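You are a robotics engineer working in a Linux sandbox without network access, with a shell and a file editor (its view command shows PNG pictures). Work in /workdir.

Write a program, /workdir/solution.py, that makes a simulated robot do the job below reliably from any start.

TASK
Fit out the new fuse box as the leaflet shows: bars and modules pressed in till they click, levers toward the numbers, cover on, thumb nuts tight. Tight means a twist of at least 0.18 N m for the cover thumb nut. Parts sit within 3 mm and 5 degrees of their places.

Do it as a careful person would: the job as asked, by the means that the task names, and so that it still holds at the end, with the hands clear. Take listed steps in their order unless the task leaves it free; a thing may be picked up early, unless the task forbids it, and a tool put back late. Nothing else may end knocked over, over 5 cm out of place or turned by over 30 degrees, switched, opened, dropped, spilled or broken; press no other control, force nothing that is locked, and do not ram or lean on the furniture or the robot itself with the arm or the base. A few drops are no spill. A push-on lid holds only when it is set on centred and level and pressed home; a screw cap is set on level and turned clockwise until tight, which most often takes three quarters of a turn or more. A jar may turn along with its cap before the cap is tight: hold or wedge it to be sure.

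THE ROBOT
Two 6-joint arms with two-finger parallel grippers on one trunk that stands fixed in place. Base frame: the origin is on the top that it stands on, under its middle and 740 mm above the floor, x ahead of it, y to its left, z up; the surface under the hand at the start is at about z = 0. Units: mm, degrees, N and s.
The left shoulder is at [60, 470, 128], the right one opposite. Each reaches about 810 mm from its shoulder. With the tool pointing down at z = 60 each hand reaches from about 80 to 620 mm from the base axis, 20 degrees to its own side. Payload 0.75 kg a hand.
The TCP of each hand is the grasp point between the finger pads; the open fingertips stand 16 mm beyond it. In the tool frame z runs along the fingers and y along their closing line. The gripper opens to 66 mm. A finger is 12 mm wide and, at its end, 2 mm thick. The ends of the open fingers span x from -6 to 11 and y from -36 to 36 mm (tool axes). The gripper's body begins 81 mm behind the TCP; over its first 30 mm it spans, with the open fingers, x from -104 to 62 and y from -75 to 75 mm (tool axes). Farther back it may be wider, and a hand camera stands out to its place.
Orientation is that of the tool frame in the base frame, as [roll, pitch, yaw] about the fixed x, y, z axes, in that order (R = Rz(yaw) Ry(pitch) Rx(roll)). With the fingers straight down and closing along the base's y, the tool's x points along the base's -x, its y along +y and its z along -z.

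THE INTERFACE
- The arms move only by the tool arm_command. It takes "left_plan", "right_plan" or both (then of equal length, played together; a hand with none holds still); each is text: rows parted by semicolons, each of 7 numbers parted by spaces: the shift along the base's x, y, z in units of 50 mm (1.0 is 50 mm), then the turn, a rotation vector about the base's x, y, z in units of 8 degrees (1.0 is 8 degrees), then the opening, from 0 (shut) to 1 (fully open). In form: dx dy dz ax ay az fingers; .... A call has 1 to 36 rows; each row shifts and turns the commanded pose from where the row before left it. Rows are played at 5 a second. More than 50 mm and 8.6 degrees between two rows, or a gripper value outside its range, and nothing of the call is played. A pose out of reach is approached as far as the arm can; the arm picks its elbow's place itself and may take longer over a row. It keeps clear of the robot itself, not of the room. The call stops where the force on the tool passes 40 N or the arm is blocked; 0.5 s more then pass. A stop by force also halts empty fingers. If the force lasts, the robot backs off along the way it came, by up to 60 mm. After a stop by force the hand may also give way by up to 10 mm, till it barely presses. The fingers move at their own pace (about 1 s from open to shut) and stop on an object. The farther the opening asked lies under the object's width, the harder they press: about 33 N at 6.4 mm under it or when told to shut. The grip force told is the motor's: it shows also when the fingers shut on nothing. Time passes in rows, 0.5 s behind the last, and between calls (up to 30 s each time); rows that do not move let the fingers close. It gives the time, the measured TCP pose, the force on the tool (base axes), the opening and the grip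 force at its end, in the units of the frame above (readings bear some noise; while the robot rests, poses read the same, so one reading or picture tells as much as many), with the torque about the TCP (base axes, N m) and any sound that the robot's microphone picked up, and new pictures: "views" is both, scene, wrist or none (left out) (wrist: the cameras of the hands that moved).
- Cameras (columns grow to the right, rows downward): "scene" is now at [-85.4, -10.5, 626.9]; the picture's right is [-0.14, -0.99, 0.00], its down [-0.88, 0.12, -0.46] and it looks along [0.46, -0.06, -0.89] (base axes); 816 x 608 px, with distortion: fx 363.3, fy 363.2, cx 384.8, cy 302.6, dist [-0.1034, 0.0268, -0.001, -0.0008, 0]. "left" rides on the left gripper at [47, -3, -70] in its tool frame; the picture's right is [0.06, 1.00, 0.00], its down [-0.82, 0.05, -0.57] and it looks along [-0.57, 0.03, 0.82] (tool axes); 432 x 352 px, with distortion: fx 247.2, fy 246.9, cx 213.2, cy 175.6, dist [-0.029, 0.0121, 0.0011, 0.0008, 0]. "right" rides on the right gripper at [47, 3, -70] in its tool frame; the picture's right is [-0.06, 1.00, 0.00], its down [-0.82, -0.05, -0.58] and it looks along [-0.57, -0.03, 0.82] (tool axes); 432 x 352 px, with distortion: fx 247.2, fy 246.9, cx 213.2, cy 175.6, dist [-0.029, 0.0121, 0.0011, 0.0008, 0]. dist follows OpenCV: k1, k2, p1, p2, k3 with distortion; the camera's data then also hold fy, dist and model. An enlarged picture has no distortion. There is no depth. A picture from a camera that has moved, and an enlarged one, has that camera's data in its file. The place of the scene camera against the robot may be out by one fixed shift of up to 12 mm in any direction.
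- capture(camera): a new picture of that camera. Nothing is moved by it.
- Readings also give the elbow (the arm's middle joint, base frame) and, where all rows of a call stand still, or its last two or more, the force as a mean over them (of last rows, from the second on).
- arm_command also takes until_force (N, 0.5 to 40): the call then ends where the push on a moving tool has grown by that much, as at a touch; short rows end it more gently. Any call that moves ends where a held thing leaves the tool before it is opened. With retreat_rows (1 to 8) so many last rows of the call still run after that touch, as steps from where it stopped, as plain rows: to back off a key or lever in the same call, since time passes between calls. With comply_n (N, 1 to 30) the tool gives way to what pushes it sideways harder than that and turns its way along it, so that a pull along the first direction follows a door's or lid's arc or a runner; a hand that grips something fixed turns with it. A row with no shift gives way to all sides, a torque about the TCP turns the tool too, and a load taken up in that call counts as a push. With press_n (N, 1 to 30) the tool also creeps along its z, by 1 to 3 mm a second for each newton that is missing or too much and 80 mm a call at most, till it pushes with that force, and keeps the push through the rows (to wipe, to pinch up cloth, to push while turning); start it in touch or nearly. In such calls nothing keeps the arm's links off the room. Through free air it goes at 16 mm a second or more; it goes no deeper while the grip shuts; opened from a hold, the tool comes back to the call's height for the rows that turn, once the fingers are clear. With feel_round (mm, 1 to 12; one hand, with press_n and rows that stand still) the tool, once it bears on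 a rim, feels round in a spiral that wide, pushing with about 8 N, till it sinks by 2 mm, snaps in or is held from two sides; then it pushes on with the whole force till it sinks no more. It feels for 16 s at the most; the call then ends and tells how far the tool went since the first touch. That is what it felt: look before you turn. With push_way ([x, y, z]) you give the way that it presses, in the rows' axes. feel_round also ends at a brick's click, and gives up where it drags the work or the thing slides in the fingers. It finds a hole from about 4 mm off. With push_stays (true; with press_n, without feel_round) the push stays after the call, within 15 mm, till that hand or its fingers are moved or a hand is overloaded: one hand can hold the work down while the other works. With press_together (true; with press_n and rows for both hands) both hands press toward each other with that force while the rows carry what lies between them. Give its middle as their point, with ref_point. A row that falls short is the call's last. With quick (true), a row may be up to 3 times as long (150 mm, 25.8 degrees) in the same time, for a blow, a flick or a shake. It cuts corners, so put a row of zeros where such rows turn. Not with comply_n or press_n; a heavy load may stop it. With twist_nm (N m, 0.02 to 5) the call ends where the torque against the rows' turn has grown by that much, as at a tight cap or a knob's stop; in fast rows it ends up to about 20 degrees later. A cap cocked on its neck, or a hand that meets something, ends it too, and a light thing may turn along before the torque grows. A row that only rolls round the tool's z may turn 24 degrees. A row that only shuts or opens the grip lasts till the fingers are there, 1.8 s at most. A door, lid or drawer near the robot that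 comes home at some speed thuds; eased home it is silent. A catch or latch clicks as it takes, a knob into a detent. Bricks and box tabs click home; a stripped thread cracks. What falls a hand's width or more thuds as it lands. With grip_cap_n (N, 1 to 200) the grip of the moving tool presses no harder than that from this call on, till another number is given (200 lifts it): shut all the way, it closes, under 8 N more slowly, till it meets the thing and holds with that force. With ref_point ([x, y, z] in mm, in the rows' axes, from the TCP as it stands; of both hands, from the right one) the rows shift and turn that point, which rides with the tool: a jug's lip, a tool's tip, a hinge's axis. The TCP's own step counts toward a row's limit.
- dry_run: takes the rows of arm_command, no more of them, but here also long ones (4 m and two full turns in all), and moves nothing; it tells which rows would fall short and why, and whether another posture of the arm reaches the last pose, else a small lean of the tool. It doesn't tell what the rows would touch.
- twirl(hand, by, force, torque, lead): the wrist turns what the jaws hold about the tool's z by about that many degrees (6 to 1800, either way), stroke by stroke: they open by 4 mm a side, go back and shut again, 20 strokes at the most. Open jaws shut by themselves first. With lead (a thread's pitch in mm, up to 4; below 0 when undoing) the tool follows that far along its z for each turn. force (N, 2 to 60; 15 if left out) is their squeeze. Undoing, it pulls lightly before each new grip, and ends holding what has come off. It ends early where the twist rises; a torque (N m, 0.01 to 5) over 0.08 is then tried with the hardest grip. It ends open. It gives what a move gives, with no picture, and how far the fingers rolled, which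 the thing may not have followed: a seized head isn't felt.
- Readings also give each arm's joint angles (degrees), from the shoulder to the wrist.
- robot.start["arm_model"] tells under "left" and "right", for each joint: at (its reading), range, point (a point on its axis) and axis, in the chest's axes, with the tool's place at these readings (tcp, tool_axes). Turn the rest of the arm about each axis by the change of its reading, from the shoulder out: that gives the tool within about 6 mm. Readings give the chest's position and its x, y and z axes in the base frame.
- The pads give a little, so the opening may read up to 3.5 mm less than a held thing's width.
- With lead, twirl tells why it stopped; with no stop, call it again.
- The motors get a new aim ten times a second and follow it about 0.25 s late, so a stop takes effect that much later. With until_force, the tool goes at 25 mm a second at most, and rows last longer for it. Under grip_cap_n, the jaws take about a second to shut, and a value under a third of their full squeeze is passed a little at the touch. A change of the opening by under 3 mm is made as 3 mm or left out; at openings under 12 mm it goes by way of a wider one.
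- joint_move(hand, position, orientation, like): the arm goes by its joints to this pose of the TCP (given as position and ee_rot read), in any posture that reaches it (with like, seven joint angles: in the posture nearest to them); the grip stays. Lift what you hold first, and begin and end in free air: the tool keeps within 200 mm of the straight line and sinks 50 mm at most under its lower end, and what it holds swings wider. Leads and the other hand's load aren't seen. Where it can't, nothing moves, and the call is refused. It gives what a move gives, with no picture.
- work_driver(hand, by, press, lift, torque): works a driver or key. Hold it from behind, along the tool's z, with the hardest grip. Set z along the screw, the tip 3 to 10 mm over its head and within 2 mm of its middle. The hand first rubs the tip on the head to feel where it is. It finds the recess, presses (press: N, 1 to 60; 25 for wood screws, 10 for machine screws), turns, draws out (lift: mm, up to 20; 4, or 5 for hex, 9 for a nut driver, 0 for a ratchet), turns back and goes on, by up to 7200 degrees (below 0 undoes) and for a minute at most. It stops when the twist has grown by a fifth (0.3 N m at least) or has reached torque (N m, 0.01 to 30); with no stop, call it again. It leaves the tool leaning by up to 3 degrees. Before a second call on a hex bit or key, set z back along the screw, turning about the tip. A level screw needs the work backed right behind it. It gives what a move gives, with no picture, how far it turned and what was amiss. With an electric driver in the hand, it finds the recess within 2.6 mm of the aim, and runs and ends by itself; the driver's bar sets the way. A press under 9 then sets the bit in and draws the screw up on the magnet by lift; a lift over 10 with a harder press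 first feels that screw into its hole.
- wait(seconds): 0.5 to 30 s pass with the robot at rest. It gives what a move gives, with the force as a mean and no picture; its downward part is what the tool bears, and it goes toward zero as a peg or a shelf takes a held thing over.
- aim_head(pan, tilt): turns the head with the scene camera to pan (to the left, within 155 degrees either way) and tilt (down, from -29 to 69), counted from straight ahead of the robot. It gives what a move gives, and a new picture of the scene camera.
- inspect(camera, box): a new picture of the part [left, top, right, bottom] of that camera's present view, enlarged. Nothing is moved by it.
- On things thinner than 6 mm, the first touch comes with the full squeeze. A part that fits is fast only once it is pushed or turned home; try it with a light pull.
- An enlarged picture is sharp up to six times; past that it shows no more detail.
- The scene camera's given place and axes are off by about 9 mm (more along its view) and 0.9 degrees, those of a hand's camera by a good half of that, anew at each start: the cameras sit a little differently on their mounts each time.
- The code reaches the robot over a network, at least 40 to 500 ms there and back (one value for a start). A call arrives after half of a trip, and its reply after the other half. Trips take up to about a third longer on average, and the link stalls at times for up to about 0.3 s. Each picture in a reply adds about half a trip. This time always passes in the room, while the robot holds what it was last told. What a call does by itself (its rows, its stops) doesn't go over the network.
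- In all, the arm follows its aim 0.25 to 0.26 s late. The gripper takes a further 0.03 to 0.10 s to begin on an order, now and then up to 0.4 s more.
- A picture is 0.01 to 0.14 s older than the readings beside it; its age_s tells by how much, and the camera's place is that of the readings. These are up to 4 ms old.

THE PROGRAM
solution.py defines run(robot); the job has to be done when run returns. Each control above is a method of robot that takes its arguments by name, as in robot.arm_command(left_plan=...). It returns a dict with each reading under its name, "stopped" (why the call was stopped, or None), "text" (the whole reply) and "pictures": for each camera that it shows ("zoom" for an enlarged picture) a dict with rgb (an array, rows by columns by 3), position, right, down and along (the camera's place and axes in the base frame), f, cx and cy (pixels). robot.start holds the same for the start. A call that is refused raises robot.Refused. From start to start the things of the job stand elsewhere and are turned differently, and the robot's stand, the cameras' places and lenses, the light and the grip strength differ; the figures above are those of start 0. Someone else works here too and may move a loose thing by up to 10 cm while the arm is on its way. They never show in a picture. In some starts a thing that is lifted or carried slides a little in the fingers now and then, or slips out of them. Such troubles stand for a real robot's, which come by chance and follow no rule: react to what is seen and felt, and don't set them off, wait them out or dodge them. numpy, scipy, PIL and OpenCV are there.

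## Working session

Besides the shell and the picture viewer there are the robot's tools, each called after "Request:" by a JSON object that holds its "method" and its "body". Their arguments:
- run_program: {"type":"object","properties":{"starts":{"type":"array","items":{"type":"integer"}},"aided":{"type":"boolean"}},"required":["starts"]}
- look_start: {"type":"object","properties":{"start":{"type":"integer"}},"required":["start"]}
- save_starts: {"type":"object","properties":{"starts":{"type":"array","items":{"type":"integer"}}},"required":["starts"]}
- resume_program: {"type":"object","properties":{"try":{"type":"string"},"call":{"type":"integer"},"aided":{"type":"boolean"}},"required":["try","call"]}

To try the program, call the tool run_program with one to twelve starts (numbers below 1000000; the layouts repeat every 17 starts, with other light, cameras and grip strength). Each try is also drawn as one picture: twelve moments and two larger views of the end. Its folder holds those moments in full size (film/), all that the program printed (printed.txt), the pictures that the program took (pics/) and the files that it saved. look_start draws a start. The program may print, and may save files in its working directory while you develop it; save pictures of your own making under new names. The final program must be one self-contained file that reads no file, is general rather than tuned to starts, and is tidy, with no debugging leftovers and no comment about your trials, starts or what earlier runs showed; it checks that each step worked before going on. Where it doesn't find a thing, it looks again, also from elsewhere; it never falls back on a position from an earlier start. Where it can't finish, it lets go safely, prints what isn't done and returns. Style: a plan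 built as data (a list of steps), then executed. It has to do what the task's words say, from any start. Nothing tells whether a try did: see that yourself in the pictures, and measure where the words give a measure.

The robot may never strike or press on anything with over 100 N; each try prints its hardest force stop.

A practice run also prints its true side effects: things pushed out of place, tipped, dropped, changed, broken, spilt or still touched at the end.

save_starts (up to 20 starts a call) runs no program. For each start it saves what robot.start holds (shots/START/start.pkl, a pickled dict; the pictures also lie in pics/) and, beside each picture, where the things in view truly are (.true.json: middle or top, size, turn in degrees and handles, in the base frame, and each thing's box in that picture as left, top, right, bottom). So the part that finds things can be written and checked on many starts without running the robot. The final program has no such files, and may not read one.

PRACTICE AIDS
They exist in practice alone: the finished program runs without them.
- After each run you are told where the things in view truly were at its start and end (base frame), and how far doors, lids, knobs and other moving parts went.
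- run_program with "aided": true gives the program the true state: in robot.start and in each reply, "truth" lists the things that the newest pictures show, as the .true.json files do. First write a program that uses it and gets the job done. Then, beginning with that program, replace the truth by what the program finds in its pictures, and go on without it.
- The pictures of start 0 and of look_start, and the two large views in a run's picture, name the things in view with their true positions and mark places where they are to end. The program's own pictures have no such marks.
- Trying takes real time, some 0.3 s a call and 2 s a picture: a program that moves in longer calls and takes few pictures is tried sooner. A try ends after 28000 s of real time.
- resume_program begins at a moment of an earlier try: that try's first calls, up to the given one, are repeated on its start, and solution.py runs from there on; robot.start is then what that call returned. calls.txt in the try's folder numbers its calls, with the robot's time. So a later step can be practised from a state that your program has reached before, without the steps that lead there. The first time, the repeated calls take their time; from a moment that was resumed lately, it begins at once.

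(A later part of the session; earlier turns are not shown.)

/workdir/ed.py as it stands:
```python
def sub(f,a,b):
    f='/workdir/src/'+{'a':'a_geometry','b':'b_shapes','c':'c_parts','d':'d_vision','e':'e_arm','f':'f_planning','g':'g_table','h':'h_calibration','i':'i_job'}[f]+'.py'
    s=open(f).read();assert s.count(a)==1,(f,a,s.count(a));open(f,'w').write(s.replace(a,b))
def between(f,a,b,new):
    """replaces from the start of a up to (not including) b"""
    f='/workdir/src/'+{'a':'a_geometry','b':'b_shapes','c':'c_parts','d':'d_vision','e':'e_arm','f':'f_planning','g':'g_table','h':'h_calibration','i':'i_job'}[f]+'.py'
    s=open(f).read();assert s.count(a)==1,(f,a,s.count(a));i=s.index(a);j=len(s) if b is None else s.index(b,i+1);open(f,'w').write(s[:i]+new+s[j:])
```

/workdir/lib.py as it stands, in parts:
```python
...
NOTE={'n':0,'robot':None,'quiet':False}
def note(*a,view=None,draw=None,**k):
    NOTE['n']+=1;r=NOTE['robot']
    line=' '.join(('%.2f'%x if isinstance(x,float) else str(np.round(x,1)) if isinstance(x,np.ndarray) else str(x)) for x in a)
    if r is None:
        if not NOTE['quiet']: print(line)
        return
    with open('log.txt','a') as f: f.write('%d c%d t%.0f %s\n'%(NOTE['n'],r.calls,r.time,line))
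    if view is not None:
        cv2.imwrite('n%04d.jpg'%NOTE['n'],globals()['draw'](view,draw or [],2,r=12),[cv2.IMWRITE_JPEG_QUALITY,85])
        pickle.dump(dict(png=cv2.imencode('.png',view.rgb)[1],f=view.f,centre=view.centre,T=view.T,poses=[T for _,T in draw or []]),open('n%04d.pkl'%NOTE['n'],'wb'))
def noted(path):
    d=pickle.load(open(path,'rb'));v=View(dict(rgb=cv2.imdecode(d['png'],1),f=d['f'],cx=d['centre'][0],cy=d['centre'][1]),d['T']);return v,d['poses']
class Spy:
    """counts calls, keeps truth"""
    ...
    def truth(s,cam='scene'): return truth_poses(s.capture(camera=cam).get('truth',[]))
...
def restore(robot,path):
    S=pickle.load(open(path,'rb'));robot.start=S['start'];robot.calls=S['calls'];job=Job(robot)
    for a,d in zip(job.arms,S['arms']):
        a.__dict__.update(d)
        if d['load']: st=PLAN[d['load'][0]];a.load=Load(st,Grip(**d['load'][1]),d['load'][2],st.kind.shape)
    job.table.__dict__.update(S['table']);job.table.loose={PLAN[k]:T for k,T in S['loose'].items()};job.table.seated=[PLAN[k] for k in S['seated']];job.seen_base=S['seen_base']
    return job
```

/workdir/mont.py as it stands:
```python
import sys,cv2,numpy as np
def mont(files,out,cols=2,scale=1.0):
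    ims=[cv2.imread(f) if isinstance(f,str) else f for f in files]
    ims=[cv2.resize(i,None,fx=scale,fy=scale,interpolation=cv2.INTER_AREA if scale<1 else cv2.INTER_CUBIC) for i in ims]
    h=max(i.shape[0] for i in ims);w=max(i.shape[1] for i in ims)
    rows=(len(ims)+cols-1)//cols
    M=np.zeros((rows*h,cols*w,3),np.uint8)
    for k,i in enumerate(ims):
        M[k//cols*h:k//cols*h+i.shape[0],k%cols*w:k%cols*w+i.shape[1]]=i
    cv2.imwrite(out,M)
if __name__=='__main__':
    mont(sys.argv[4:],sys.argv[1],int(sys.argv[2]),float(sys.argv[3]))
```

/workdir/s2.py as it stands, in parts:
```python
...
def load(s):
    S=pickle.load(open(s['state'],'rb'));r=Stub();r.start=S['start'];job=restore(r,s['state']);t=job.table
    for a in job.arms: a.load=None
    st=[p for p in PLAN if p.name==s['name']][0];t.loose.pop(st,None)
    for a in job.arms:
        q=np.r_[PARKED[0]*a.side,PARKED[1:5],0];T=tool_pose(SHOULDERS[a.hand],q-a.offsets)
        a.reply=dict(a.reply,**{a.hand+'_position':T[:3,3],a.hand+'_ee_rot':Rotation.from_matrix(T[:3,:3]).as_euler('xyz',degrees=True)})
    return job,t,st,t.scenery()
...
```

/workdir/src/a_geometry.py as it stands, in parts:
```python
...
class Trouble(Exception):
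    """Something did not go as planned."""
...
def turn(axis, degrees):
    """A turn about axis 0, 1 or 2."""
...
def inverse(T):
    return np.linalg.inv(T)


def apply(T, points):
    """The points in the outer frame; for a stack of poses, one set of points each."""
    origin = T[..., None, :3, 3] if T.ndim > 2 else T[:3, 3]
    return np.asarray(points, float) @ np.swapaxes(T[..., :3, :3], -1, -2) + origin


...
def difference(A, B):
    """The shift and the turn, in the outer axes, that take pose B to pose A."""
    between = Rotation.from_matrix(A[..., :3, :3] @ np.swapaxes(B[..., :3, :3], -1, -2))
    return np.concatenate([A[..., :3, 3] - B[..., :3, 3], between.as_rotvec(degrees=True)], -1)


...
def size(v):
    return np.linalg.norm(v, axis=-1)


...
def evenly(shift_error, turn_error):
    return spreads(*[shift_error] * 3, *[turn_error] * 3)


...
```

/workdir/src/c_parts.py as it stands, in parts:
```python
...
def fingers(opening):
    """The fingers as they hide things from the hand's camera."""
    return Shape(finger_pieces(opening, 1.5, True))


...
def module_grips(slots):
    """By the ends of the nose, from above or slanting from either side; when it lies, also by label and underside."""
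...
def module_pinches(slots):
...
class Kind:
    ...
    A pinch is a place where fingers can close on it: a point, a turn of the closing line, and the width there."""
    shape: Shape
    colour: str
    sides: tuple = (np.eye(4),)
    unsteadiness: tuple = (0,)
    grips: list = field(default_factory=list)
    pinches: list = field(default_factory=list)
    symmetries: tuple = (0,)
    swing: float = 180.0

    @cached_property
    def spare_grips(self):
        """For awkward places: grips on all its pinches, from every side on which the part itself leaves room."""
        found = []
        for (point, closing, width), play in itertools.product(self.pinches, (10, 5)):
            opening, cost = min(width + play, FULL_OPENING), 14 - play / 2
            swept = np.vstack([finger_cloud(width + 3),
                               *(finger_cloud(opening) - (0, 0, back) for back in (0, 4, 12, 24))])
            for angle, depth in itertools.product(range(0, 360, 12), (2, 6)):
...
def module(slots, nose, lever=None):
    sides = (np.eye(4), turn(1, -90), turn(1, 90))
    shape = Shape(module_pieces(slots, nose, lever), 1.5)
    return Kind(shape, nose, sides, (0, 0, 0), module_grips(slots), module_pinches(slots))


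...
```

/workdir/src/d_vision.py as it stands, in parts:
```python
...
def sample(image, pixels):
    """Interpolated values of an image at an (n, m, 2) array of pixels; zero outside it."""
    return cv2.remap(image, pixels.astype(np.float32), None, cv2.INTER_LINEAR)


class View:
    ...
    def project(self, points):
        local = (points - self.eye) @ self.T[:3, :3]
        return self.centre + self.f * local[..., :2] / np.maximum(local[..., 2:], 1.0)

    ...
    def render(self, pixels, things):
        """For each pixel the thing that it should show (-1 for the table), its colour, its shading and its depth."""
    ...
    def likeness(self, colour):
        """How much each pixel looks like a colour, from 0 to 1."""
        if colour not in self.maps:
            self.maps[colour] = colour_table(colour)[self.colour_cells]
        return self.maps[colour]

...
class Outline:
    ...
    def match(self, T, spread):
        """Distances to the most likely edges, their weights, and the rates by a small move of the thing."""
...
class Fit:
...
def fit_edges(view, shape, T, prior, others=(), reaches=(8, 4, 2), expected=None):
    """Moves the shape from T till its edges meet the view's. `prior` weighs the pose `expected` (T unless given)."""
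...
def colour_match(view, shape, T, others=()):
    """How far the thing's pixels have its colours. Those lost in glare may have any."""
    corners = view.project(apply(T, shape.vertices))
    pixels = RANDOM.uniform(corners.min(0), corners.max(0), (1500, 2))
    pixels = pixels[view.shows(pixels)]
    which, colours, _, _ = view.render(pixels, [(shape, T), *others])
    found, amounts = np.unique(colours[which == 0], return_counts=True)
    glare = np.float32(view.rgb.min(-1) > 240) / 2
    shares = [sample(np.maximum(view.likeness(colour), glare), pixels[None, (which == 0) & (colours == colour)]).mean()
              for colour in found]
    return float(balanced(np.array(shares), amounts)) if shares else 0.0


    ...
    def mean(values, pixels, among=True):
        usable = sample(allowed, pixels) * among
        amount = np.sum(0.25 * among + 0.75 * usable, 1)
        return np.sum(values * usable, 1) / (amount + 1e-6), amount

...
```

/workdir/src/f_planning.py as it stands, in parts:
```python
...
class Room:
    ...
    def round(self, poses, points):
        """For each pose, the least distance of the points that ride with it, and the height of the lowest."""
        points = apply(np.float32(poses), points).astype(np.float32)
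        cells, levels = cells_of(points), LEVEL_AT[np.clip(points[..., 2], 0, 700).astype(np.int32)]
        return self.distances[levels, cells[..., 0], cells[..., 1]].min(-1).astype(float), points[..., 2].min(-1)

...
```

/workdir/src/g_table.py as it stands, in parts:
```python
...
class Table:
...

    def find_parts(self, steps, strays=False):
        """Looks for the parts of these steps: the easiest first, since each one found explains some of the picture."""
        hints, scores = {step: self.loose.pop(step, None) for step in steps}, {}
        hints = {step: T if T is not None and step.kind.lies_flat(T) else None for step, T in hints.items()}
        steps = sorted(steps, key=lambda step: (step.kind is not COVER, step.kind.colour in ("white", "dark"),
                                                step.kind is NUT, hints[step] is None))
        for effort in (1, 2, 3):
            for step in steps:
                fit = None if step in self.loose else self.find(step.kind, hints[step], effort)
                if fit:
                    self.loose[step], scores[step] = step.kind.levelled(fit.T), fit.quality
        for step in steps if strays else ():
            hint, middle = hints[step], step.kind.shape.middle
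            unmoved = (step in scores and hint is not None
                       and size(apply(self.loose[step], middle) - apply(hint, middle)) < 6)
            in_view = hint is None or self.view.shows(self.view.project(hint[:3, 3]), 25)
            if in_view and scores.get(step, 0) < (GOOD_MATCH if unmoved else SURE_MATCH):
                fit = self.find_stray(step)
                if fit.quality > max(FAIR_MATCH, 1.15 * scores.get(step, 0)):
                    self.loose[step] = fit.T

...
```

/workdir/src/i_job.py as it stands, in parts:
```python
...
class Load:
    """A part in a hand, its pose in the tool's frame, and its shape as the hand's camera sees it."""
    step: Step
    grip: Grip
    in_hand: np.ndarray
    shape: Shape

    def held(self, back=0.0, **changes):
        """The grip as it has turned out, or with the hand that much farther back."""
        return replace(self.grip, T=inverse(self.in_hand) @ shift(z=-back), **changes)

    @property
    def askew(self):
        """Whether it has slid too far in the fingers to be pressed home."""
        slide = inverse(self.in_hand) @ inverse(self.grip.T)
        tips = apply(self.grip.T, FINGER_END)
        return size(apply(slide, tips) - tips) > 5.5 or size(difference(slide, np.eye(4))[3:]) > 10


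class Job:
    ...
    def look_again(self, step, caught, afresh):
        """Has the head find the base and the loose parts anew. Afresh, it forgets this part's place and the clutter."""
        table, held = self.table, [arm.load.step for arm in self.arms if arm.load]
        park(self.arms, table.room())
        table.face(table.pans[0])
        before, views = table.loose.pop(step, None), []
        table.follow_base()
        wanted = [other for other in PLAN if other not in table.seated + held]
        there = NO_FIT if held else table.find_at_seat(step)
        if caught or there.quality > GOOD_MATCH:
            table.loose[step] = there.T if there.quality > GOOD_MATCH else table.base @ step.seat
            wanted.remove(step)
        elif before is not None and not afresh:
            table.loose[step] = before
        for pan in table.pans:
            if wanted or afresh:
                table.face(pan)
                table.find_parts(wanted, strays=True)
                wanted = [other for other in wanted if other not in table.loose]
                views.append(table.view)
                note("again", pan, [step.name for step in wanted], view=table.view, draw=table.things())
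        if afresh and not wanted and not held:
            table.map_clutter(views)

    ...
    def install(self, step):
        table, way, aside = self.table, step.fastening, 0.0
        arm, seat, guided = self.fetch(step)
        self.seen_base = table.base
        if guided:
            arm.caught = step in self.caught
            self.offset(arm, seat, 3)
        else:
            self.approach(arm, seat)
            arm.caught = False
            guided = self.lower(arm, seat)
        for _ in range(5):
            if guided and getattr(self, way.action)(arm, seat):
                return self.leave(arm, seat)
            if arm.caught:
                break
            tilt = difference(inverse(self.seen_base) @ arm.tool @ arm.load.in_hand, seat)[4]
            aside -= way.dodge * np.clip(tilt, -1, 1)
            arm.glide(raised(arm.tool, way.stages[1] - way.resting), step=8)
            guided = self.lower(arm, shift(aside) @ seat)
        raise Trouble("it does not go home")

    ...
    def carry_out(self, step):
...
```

View /workdir/view/a.png

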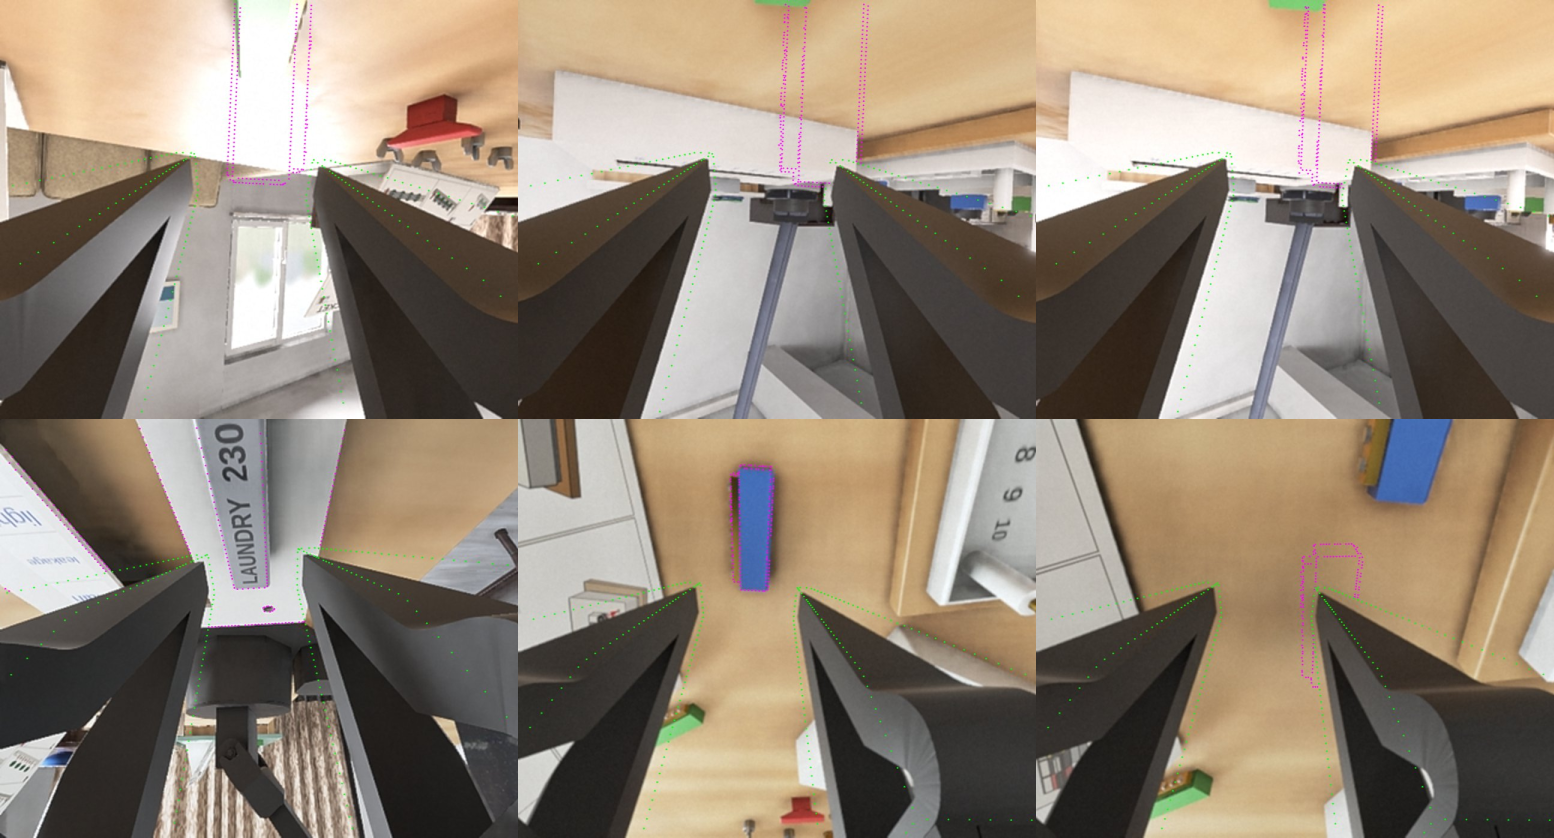

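```bash
cd /workdir; cat > /tmp/c1.py <<'EOF'
import sys;sys.path.insert(0,'/workdir')
from lib import *
import re
NOTE['quiet']=True
for log in sorted(glob.glob('/workdir/runs/039*/log.txt')+glob.glob('/workdir/runs/04*/log.txt')):
    out=[]
    for l in open(log):
        m=re.match(r'(\d+) c\d+ t\d+ loose cover',l)
        if m:
            view,(T,tool)=noted(log.replace('log.txt','n%04d.pkl'%int(m[1])));others=[(fingers(30),tool)]
            f=fit_edges(view,COVER.shape,T,evenly(1,.3),others,(2,2))
            corners=view.project(apply(T,COVER.shape.vertices));px=RANDOM.uniform(0,(432,349),(6000,2))
            which,col,_,_=view.render(px,[(COVER.shape,T),*others])
            sh={COLOUR_NAMES[c]:'%.2f'%sample(view.likeness(c),px[None,(which==0)&(col==c)]).mean() for c in np.unique(col[which==0])}
            out.append('%.2f/%.2f'%(f.quality,colour_match(view,COVER.shape,T,others)))
            last=(sh,np.median(view.rgb[tuple(px[(which==0)&(col==2)][:,::-1].astype(int).T)],0))
    print(log[14:26],out,*last)
EOF
python /tmp/c1.py; grep -n -E "blank" runs/039_start134/log.txt runs/040_start137/log.txt | grep -E "leg|TROUBLE|stray" | cut -c1-220
```

```text
039_start133 ['0.51/0.96', '0.54/0.93', '0.52/0.79', '0.51/0.85'] {'white': '0.92', 'dark': '0.54', 'slate': '0.81'} [162.  152.5 144. ]
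039_start134 ['0.55/0.98', '0.59/0.97', '0.56/0.97', '0.55/0.86'] {'white': '0.98', 'dark': '0.23', 'slate': '0.90'} [181. 181. 177.]
039_start135 ['0.53/0.92', '0.53/0.94', '0.54/0.96', '0.53/0.98'] {'white': '0.94', 'dark': '0.33', 'slate': '0.92'} [166. 166. 160.]
039_start141 ['0.54/0.99', '0.55/0.97', '0.55/0.91', '0.53/0.94'] {'white': '0.98', 'dark': '0.57', 'slate': '0.88'} [163.  164.  160.5]
039_start147 ['0.56/0.94', '0.56/0.94', '0.55/0.90', '0.54/0.89'] {'white': '0.94', 'dark': '0.22', 'slate': '0.76'} [162. 159. 147.]
040_start136 ['0.56/0.97', '0.58/0.91', '0.54/0.98', '0.51/0.93'] {'white': '0.96', 'dark': '0.02', 'slate': '0.90'} [158. 157. 153.]
040_start137 ['0.48/0.88', '0.50/0.91', '0.52/0.92', '0.53/0.91'] {'white': '0.91', 'dark': '0.70', 'slate': '0.92'} [208.  216.  220.5]
040_start138 ['0.50/0.99', '0.49/0.97', '0.49/0.97', '0.49/0.96'] {'white': '0.97', 'dark': '0.56', 'slate': '0.90'} [180. 179. 176.]
040_start139 ['0.55/0.96', '0.57/1.00', '0.57/0.00', '0.55/0.00'] {'white': '0.99', 'dark': '0.50', 'slate': '0.92'} [173. 168. 161.]
040_start140 ['0.53/0.98', '0.52/0.97', '0.56/0.95', '0.57/0.89'] {'white': '0.95', 'dark': '0.63', 'slate': '0.93'} [184. 190. 191.]
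041_start142 ['0.54/0.98', '0.53/0.96', '0.53/0.95', '0.52/0.96', '0.55/0.96', '0.62/0.96', '0.57/0.92', '0.59/0.92', '0.58/0.87'] {'white': '0.94', 'dark': '0.15', 'slate': '0.88'} [151. 157. 159.]
041_start143 ['0.56/0.99', '0.58/0.97', '0.60/0.97', '0.59/0.94'] {'white': '0.97', 'dark': '0.49', 'slate': '0.89'} [193.  191.5 185. ]
041_start144 ['0.53/0.92', '0.60/0.98', '0.55/0.90', '0.49/0.99'] {'white': '0.98', 'dark': '0.58', 'slate': '0.87'} [193. 192. 188.]
041_start145 ['0.56/0.98', '0.55/0.99', '0.55/1.00', '0.53/1.00'] {'white': '0.98', 'dark': '0.38', 'slate': '0.89'} [174. 176. 173.]
041_start146 ['0.51/0.00', '0.53/0.00', '0.51/0.00', '0.45/0.00'] {'white': '0.96', 'dark': '0.07', 'slate': '0.98'} [137. 135. 134.]
runs/039_start134/log.txt:602:602 c789 t1073 leg blank module right 22 32.14 False False [ 195.9 -286.8    8.6] [1. 0. 0.]
runs/039_start134/log.txt:616:616 c812 t1105 leg blank module right 10 16.44 False False [ 202.6 -273.9    0. ] [0. 0. 1.]
runs/039_start134/log.txt:630:630 c834 t1134 leg blank module right 0 3.16 True False [226.4  35.7  23.3] [0. 0. 1.]
runs/039_start134/log.txt:644:644 c848 t1151 TROUBLE blank module Trouble('it has slid in the fingers')
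runs/039_start134/log.txt:651:651 c855 t1158 leg blank module right True 15.41 False False [ 295.7 -500.1    0. ] [0. 0. 1.]
runs/039_start134/log.txt:655:655 c865 t1179 leg blank module right 0 3.73 True False [226.4  35.7  23.3] [0. 0. 1.]
runs/039_start134/log.txt:666:666 c879 t1195 TROUBLE blank module Trouble('the right arm was stopped (stopped in row 5 (right hand): the held thing left the tool; the commanded pose is now the measured one)')
runs/039_start134/log.txt:675:675 c890 t1200 leg blank module right 0 3.71 True False [226.4  35.7  23.3] [0. 0. 1.]
runs/040_start137/log.txt:552:552 c693 t964 leg blank module right ('spare', 45) 41.24 False False [ 295.  -509.6    8.6] [1. 0. 0.]
runs/040_start137/log.txt:563:563 c707 t992 TROUBLE blank module Trouble('the right arm was stopped (stopped in row 6 (right hand): the held thing left the tool; the commanded pose is now the measured one)')
runs/040_start137/log.txt:576:576 c739 t998 stray blank module 0.60 2 [ 438.8 -441.    19.6] [ 0.9  0.3 -0. ]
runs/040_start137/log.txt:582:582 c742 t998 leg blank module right 42 37.10 False False [ 483.  -566.1    8.6] [1. 0. 0.]
runs/040_start137/log.txt:594:594 c757 t1064 TROUBLE blank module Trouble('the right arm was stopped (stopped in row 6 (right hand): the held thing left the tool; the commanded pose is now the measured one)')
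runs/040_start137/log.txt:603:603 c772 t1072 leg blank module right 10 14.30 False False [ 417.8 -582.4    0. ] [0. 0. 1.]
runs/040_start137/log.txt:617:617 c794 t1115 leg blank module right 1 1.01 True False [ 295.  -317.6   23.3] [0. 0. 1.]
```

```bash
cd /workdir; python - <<'EOF'
import sys;sys.path.insert(0,'/workdir')
from ed import *
sub('d','''    corners = view.project(apply(T, shape.vertices))
    pixels = RANDOM''','''    corners = np.clip(view.project(apply(T, shape.vertices)), 0, (view.width, view.height))
    pixels = RANDOM''')
sub('c','''    swing: float = 180.0
''','''    swing: float = 180.0
    deceptive: bool = False  # it looks alike both ways round, but fits only one way
''')
sub('c','module_grips(slots), module_pinches(slots))','module_grips(slots), module_pinches(slots), deceptive=not lever)')
sub('i','''    @property
    def askew(self):''','''    def reversed(self):
        """The same load, taken to be the other way round."""
        kind, half = self.step.kind, turn(2, 180)
        grip = min(kind.grips, key=lambda grip: size(difference(grip.T, half @ self.grip.T)))
        return Load(self.step, grip, self.in_hand @ half, kind.shape)

    @property
    def askew(self):''')
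sub('i','''        for _ in range(5):
            if guided and getattr''','''        for _ in range(3 if step.kind.deceptive else 5):
            if guided and getattr''')
sub('i','''        raise Trouble("it does not go home")''','''        if step.kind.deceptive and not arm.caught:
            arm.load = arm.load.reversed()
        raise Trouble("it does not go home")''')
sub('i','table.find_parts(wanted, strays=True)','table.find_parts(wanted, doubted=step)')
sub('g','''    def find_parts(self, steps, strays=False):
        """Looks for the parts of these steps: the easiest first, since each one found explains some of the picture."""''','''    def find_parts(self, steps, doubted=None):
        """Looks for the parts of these steps: the easiest first, since each one found explains some of the picture.

        After a mishap with the doubted step's part, it and any that have moved may lie in any way."""''')
sub('g','for step in steps if strays else ():','for step in steps if doubted else ():')
sub('g','unmoved = (step in scores and hint is not None','unmoved = (step is not doubted and step in scores and hint is not None')
EOF
python /tmp/c1.py | tail -1; grep -n "strays" *.py | head; grep "STATE 8" runs/041_start14*/log.txt
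cat > solution.py <<'EOF'
import sys; sys.path.insert(0,'/workdir')
from lib import *
import traceback
def run(robot):
    robot=Spy(robot);reply=robot.start
    job=restore(robot,'/workdir/runs/041_start143/state_8.pkl')
    for a in job.arms: a.reply=reply
    st=PLAN[9];job.table.loose[st]=job.table.loose[st]@turn(2,180)
    try:
        job.carry_out(st)
        t=robot.truth();note('TRUTH',st.name,difference(inverse(t['base'])@t[st.name],st.seat),t['base'][:2,3]);print('DONE')
    except Exception: note('FAILED',traceback.format_exc());print(traceback.format_exc()[-120:])
EOF
```

```text
041_start146 ['0.51/0.99', '0.53/0.98', '0.51/0.99', '0.45/0.89'] {'white': '0.96', 'dark': '0.07', 'slate': '0.98'} [137. 135. 134.]
runs/041_start142/log.txt:522 c649 t769 STATE 8 call 649
runs/041_start143/log.txt:466 c555 t704 STATE 8 call 555
runs/041_start144/log.txt:469 c601 t888 STATE 8 call 601
runs/041_start145/log.txt:502 c647 t987 STATE 8 call 647
runs/041_start146/log.txt:512 c659 t918 STATE 8 call 659
```

Request:
{"method": "resume_program", "body": {"try": "041_start143", "call": 555, "aided": true}}

```text
start 143: the program ran to its end; ended at 877 s after 145 calls; force stops 0; side effects: none; picture: runs/042_start143/film.png
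truly, at the start (base frame, mm): fuse box base middle [246.0, -38.0, 42.0], turned -90.0 degrees; fuse box cover middle [221.0, 256.0, 31.0], turned -87.0 degrees; neutral terminal bar middle [488.0, 399.0, 7.0], turned 120.0 degrees; earth terminal bar middle [420.0, 346.0, 12.0], turned -66.0 degrees; main switch middle [379.0, -253.0, 18.0], turned 38.0 degrees; earth leakage switch middle [483.0, -460.0, 18.0], turned -68.0 degrees; circuit breaker middle [261.0, -332.0, 37.0], turned -99.0 degrees; circuit breaker middle [237.0, -221.0, 37.0], turned -62.0 degrees; circuit breaker middle [230.0, -433.0, 37.0], turned -100.0 degrees; circuit breaker middle [257.0, -288.0, 37.0], turned -89.0 degrees; circuit breaker middle [142.0, -320.0, 37.0], turned -66.0 degrees; blank module middle [403.0, -14.0, 9.0], turned -7.0 degrees; cover thumb nut middle [382.0, 112.0, 9.0], turned 120.0 degrees; cover thumb nut middle [367.0, 206.0, 9.0], turned -164.0 degrees; fuse box leaflet middle [589.0, -5.0, 133.0], turned -90.0 degrees; line cleat middle [370.0, 425.0, 13.0], turned -84.0 degrees
truly, at the end (base frame, mm): fuse box base middle [246.0, -38.0, 42.0], turned -90.0 degrees; fuse box cover middle [221.0, 256.0, 31.0], turned -87.0 degrees; neutral terminal bar middle [308.0, 8.0, 48.0], turned -90.0 degrees; earth terminal bar middle [307.0, -84.0, 48.0], turned -90.0 degrees; main switch middle [246.0, 34.0, 61.0], turned -91.0 degrees; earth leakage switch middle [246.0, -2.0, 61.0], turned -90.0 degrees; circuit breaker middle [246.0, -29.0, 61.0], turned -90.0 degrees; circuit breaker middle [246.0, -48.0, 61.0], turned -90.0 degrees; circuit breaker middle [246.0, -66.0, 61.0], turned -90.0 degrees; circuit breaker middle [246.0, -83.0, 61.0], turned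 -90.0 degrees; circuit breaker middle [246.0, -101.0, 61.0], turned -90.0 degrees; blank module middle [245.0, -119.0, 58.0], turned -90.0 degrees; cover thumb nut middle [382.0, 112.0, 9.0], turned 120.0 degrees; cover thumb nut middle [367.0, 206.0, 9.0], turned -164.0 degrees; fuse box leaflet middle [589.0, -5.0, 133.0], turned -90.0 degrees; wing nut middle [380.0, 525.0, 11.0], turned -98.0 degrees
DONE
```

```bash
cd /workdir; grep -E "leg|rival|TROUBLE|lowered|pressed|TRUTH|hover" runs/042_start143/log.txt | cut -c1-160; ls runs/042_start143/n*.jpg | head -3
```

```text
1 c555 t704 leg blank module right 25 31.17 False False [ 203.5 -262.     8.6] [-1.  0.  0.]
15 c579 t733 leg blank module right 13 14.28 False False [ 203.2 -243.7    0. ] [0. 0. 1.]
29 c601 t762 leg blank module right 1 0.65 True False [ 243.9 -118.2   23.3] [0. 0. 1.]
42 c615 t780 hover [ 6.5 -1.3 93.8  0.2 -0.1 -0.2]
51 c621 t788 lowered [-0.2  0.9  8.4  0.6 -0.6  0.1] [0.1, 1.4, 0.9] False True
54 c624 t791 pressed 10 False [-0.2  1.1  9.2  0.7 -0.7  0.1] [-0.1, -0.3, 0.0]
57 c627 t794 pressed 14 False [ 1.9 -0.4  8.9  0.4 -1.4  0.2] [-0.3, -0.3, -1.9]
60 c630 t798 pressed 18 False [ 2.4 -0.7  8.9  0.3 -1.4  0.5] [0.0, 1.7, -1.2]
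63 c633 t801 pressed 22 False [ 2.4 -1.4  8.8  0.2 -1.3  0.8] [-0.3, 0.4, -2.2]
72 c640 t808 lowered [-0.2  0.   8.8  0.2 -0.7  0.2] [-2.1, -3.2, 15.0] False False
75 c643 t811 pressed 10 False [-0.3 -0.   8.7  0.3 -0.4  0.2] [0.9, 1.7, 1.5]
78 c646 t815 pressed 14 False [-0.2 -0.1  8.6  0.3 -0.4  0.3] [0.8, 1.7, -0.1]
81 c649 t818 pressed 18 False [-0.1 -0.2  8.7  0.4 -0.4  0.6] [0.5, 1.2, 0.1]
84 c652 t821 pressed 22 False [ 0.1 -0.5  8.4  0.5 -0.4  0.6] [1.9, 2.2, 1.7]
90 c657 t827 lowered [-0.2  1.1  8.5  0.9 -0.7  0. ] [0.4, -1.7, -1.0] False True
99 c664 t834 lowered [-0.6  1.1  8.5  0.5  0.7 -0.1] [-2.7, -3.5, 14.2] False False
100 c664 t834 TROUBLE blank module Trouble('it does not go home')
107 c672 t840 leg blank module right True 3.39 True False [ 243.9 -118.2   23.3] [0. 0. 1.]
110 c674 t852 hover [ 4.2  0.1 95.5 -0.4  1.   0. ]
122 c682 t860 lowered [-1.2  0.1  6.3  0.1  0.7 -0. ] [-0.2, -0.7, 4.5] False False
125 c685 t863 pressed 10 False [-1.3  0.1  5.1  0.1  0.7  0.3] [-0.9, 0.3, -0.4]
128 c688 t866 pressed 14 False [-1.3  0.1  4.6  0.3  0.8  0.4] [1.0, 1.4, 0.0]
131 c691 t869 pressed 18 False [-1.1  0.1  3.5  0.5  0.7  0.4] [1.4, 0.5, 2.6]
134 c694 t872 pressed 22 True [-0.8  0.1  0.1  0.4  0.5  0.6] [1.4, -0.3, -0.7]
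137 c700 t877 TRUTH blank module [ 0.  -1.   0.7  0.   0.   0. ] [246. -38.]
runs/042_start143/n0002.jpg
runs/042_start143/n0004.jpg
runs/042_start143/n0006.jpg
```

```bash
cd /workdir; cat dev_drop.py
```

```text
import sys; sys.path.insert(0,'/workdir')
from lib import *
import traceback,resource
class DropJob(Job):
    """dev: lets each part fall once, somewhere on its way"""
    dropped=[];where=None
    def approach(self,arm,seat):
        st=arm.load.step;t=self.table
        if st not in self.dropped:
            self.dropped.append(st);rng=np.random.default_rng()
            for _ in range(50):
                off=rng.uniform((-130,-110,0),(130,110,50))*(0.3 if st.kind is COVER else 1)
                T=moved(t.base@shift(*off)@raised(seat,st.fastening.over+12+(20 if st.kind.shape.high[2]<30 else 0)),np.r_[0,0,0,rng.normal(0,1,3)*((12,12,25) if st.kind is not COVER else (3,3,8))])
                tool=T@inverse(arm.load.in_hand)
                if joint_margin(joints_for(arm.shoulder,tool))>5 and t.room().round(T[None],st.kind.shape.cloud)[0][0]>8: break
            self.hover(arm,tool[None],t.room());arm.set_opening(66);arm.play(arm.still(3));arm.set_opening(0)
            known=[(o.kind.shape,P) for o,P in t.loose.items()]+[(o.kind.shape,t.base@o.seat) for o in t.seated]
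            tr=[(x['name'],x['centre'],x['tilt']) for x in self.robot.capture(camera='scene').get('truth',[]) if st.name in TN.get(x['name'],[]) and all(size(np.array(x['centre'])-apply(P,sh.middle))>12 for sh,P in known)]
            note('DROP',st.name,off,tr)
            self.where=np.array(tr[0][1]) if len(tr)==1 else None
            raise Trouble('dropped')
        return super().approach(arm,seat)
    def look_again(self,step,caught,afresh):
        save(self,'pre%d'%NOTE['robot'].calls)
        super().look_again(step,caught,afresh)
        if self.where is not None:
            v=self.table.look(self.where+np.outer(SIDES,(1,1.35,0))*max(110,0.65*step.kind.shape.span));self.where=None
            note('dropview',view=v,draw=[(step.kind.shape,self.table.loose[step])] if step in self.table.loose else [])
def run(robot):
    robot=Spy(robot);t0=time.time()
    try:
        job=DropJob(robot);job.prepare();save(job,'prep')
        for k,st in enumerate(PLAN):
            job.carry_out(st);save(job,str(k))
            t=robot.truth()
            if 'base' in t and st.name in t: note('TRUTH',st.name,difference(inverse(t['base'])@t[st.name],st.seat),t['base'][:2,3])
        job.finish();print('DONE')
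    except Exception: note('FAILED',traceback.format_exc());print(traceback.format_exc()[-90:])
    print('cpu %.0f real %.0f MB %d'%(time.process_time(),time.time()-t0,resource.getrusage(0).ru_maxrss//1000))
```

```bash
cd /workdir; cp dev_drop.py solution.py
```

```text
(no output)
```

Request:
{"method": "run_program", "body": {"starts": [148,149,150,151], "aided": true}}

```text
start 148: the program ran to its end; ended at 3254 s after 2525 calls; force stops 0; side effects: unit nut0 on the floor; unit sockets was dropped, not set down; unit heater was dropped, not set down; unit main was dropped, not set down; picture: runs/043_start148/film.png
truly, at the start (base frame, mm): fuse box base middle [257.0, 66.0, 42.0], turned -91.0 degrees; fuse box cover middle [307.0, 355.0, 31.0], turned -90.0 degrees; neutral terminal bar middle [467.0, 396.0, 7.0], turned 21.0 degrees; earth terminal bar middle [416.0, 72.0, 7.0], turned -104.0 degrees; main switch middle [420.0, -163.0, 18.0], turned 94.0 degrees; earth leakage switch middle [443.0, -320.0, 18.0], turned 37.0 degrees; circuit breaker middle [288.0, -228.0, 37.0], turned -88.0 degrees; circuit breaker middle [244.0, -124.0, 37.0], turned -92.0 degrees; circuit breaker middle [213.0, -366.0, 37.0], turned -89.0 degrees; circuit breaker middle [311.0, -186.0, 37.0], turned -94.0 degrees; circuit breaker middle [289.0, -321.0, 37.0], turned -96.0 degrees; blank module middle [42.0, -215.0, 9.0], turned -136.0 degrees; cover thumb nut middle [396.0, -41.0, 9.0], turned 24.0 degrees; cover thumb nut middle [177.0, 295.0, 9.0], turned 30.0 degrees; fuse box leaflet middle [576.0, 127.0, 133.0], turned -90.0 degrees; stripped gear middle [220.0, -460.0, 10.0], turned -90.0 degrees
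truly, at the end (base frame, mm): 
ed: {reason}")
lib.Trouble: the second thumb nut is not fitted: the fingers are not at it

cpu 796 real 4825 MB 1238

start 149: the program ran to its end; ended at 3328 s after 2407 calls; force stops 0; side effects: unit sockets was dropped, not set down; unit lights was dropped, not set down; unit cooker was dropped, not set down; picture: runs/043_start149/film.png
truly, at the start (base frame, mm): fuse box base middle [198.0, -52.0, 42.0], turned -90.0 degrees; fuse box cover middle [110.0, 251.0, 31.0], turned -161.0 degrees; neutral terminal bar middle [586.0, 323.0, 7.0], turned -72.0 degrees; earth terminal bar middle [348.0, 225.0, 7.0], turned -74.0 degrees; main switch middle [378.0, -366.0, 18.0], turned -8.0 degrees; earth leakage switch middle [315.0, -501.0, 18.0], turned -101.0 degrees; circuit breaker middle [242.0, -322.0, 37.0], turned -87.0 degrees; circuit breaker middle [217.0, -229.0, 37.0], turned -70.0 degrees; circuit breaker middle [270.0, -426.0, 37.0], turned -98.0 degrees; circuit breaker middle [244.0, -284.0, 37.0], turned -86.0 degrees; circuit breaker middle [203.0, -370.0, 37.0], turned -96.0 degrees; blank module middle [535.0, -286.0, 9.0], turned -151.0 degrees; cover thumb nut middle [416.0, 119.0, 9.0], turned 2.0 degrees; cover thumb nut middle [349.0, 55.0, 9.0], turned -68.0 degrees; fuse box leaflet middle [581.0, 16.0, 133.0], turned -90.0 degrees; line cleat middle [370.0, 425.0, 13.0], turned -84.0 degrees
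truly, at the end (base frame, mm): fuse box base middle [198.0, -52.0, 42.0], turned -90.0 degrees; fuse box cover middle [199.0, -53.0, 62.0], turned -90.0 degrees; neutral terminal bar middle [260.0, -6.0, 48.0], turned -90.0 degrees; earth terminal bar middle [260.0, -98.0, 48.0], turned -90.0 degrees; main switch middle [199.0, 19.0, 62.0], turned -90.0 degrees; earth leakage switch middle [198.0, -17.0, 61.0], turned -90.0 degrees; circuit breaker middle [199.0, -43.0, 61.0], turned -90.0 degrees; circuit breaker middle [198.0, -62.0, 61.0], turned -90.0 degrees; circuit breaker middle [198.0, -80.0, 61.0], turned -90.0 degrees; circuit breaker middle [198.0, -98.0, 61.0], turned -90.0 degrees; circuit breaker middle [198.0, -116.0, 61.0], turned -89.0 degrees; blank module middle [198.0, -134.0, 57.0], turned -90.0 degrees; cover thumb nut middle [138.0, -150.0, 83.0], turned 42.0 degrees; cover thumb nut middle [138.0, 46.0, 83.0], turned 18.0 degrees; wing nut middle [380.0, 525.0, 11.0], turned -98.0 degrees; wing nut middle [440.0, 570.0, 11.0], turned -70.0 degrees
DONE
cpu 690 real 4984 MB 1386

start 150: the program ran to its end; ended at 4045 s after 2230 calls; force stops 0; side effects: unit lights was dropped, not set down; unit rcd was dropped, not set down; unit cooker was dropped, not set down; unit heater was dropped, not set down; picture: runs/043_start150/film.png
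truly, at the start (base frame, mm): fuse box base middle [263.0, -30.0, 42.0], turned -88.0 degrees; fuse box cover middle [225.0, 258.0, 31.0], turned -84.0 degrees; neutral terminal bar middle [399.0, 320.0, 7.0], turned 138.0 degrees; earth terminal bar middle [405.0, 167.0, 7.0], turned 98.0 degrees; main switch middle [515.0, -284.0, 18.0], turned 0.0 degrees; earth leakage switch middle [399.0, -468.0, 18.0], turned 1.0 degrees; circuit breaker middle [164.0, -336.0, 37.0], turned -74.0 degrees; circuit breaker middle [214.0, -209.0, 37.0], turned -69.0 degrees; circuit breaker middle [244.0, -435.0, 37.0], turned -68.0 degrees; circuit breaker middle [289.0, -325.0, 37.0], turned -108.0 degrees; circuit breaker middle [266.0, -375.0, 37.0], turned -90.0 degrees; blank module middle [422.0, -308.0, 9.0], turned -175.0 degrees; cover thumb nut middle [439.0, 4.0, 9.0], turned 30.0 degrees; cover thumb nut middle [365.0, 246.0, 9.0], turned 90.0 degrees; fuse box leaflet middle [589.0, -5.0, 133.0], turned -90.0 degrees; stripped gear middle [220.0, -560.0, 10.0], turned -90.0 degrees
truly, at the end (base frame, mm): fuse box base middle [263.0, -30.0, 42.0], turned -88.0 degrees; fuse box cover middle [263.0, -29.0, 62.0], turned -88.0 degrees; neutral terminal bar middle [323.0, 18.0, 48.0], turned -88.0 degrees; earth terminal bar middle [326.0, -74.0, 48.0], turned 92.0 degrees; main switch middle [261.0, 42.0, 61.0], turned -88.0 degrees; earth leakage switch middle [262.0, 6.0, 61.0], turned -89.0 degrees; circuit breaker middle [263.0, -21.0, 61.0], turned -89.0 degrees; circuit breaker middle [263.0, -39.0, 61.0], turned -88.0 degrees; circuit breaker middle [264.0, -57.0, 61.0], turned -88.0 degrees; circuit breaker middle [265.0, -75.0, 61.0], turned -88.0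 degrees; circuit breaker middle [266.0, -93.0, 62.0], turned -88.0 degrees; blank module middle [266.0, -111.0, 57.0], turned -88.0 degrees; cover thumb nut middle [200.0, 66.0, 84.0], turned 34.0 degrees; cover thumb nut middle [206.0, -130.0, 83.0], turned 76.0 degrees; wing nut middle [380.0, 525.0, 11.0], turned -98.0 degrees; wing nut middle [440.0, 570.0, 11.0], turned -70.0 degrees
DONE
cpu 664 real 5259 MB 1342

start 151: the program ran to its end; ended at 2965 s after 2238 calls; force stops 0; side effects: unit lights was dropped, not set down; unit washer was dropped, not set down; unit sockets was dropped, not set down; unit cooker was dropped, not set down; unit heater was dropped, not set down; picture: runs/043_start151/film.png
truly, at the start (base frame, mm): fuse box base middle [201.0, -41.0, 42.0], turned 73.0 degrees; fuse box cover middle [133.0, 258.0, 31.0], turned -6.0 degrees; neutral terminal bar middle [597.0, 275.0, 7.0], turned 40.0 degrees; earth terminal bar middle [395.0, 253.0, 7.0], turned 38.0 degrees; main switch middle [525.0, -375.0, 18.0], turned -86.0 degrees; earth leakage switch middle [416.0, -233.0, 18.0], turned 78.0 degrees; circuit breaker middle [267.0, -326.0, 37.0], turned -110.0 degrees; circuit breaker middle [282.0, -232.0, 37.0], turned -86.0 degrees; circuit breaker middle [280.0, -421.0, 37.0], turned -100.0 degrees; circuit breaker middle [299.0, -275.0, 37.0], turned -85.0 degrees; circuit breaker middle [369.0, -363.0, 37.0], turned -115.0 degrees; blank module middle [100.0, -273.0, 9.0], turned -164.0 degrees; cover thumb nut middle [397.0, -66.0, 9.0], turned -91.0 degrees; cover thumb nut middle [396.0, -9.0, 9.0], turned -170.0 degrees; stripped gear middle [220.0, -560.0, 10.0], turned -90.0 degrees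; fuse box leaflet middle [587.0, -2.0, 133.0], turned -91.0 degrees
truly, at the end (base frame, mm): fuse box base middle [201.0, -41.0, 42.0], turned 73.0 degrees; fuse box cover middle [201.0, -40.0, 62.0], turned 73.0 degrees; earth terminal bar middle [156.0, 21.0, 48.0], turned 73.0 degrees; main switch middle [180.0, -110.0, 61.0], turned 73.0 degrees; earth leakage switch middle [190.0, -76.0, 61.0], turned 73.0 degrees; circuit breaker middle [198.0, -50.0, 61.0], turned 73.0 degrees; circuit breaker middle [204.0, -33.0, 62.0], turned 73.0 degrees; circuit breaker middle [209.0, -15.0, 61.0], turned 72.0 degrees; circuit breaker middle [214.0, 1.0, 61.0], turned 73.0 degrees; circuit breaker middle [220.0, 20.0, 61.0], turned 73.0 degrees; blank module middle [225.0, 36.0, 57.0], turned 73.0 degrees; cover thumb nut middle [287.0, 35.0, 83.0], turned 152.0 degrees; cover thumb nut middle [230.0, -152.0, 83.0], turned -52.0 degrees; wing nut middle [380.0, 525.0, 11.0], turned -98.0 degrees; wing nut middle [440.0, 570.0, 11.0], turned -70.0 degrees; wing nut middle [440.0, 495.0, 11.0], turned -86.0 degrees
DONE
cpu 575 real 4401 MB 1205
```

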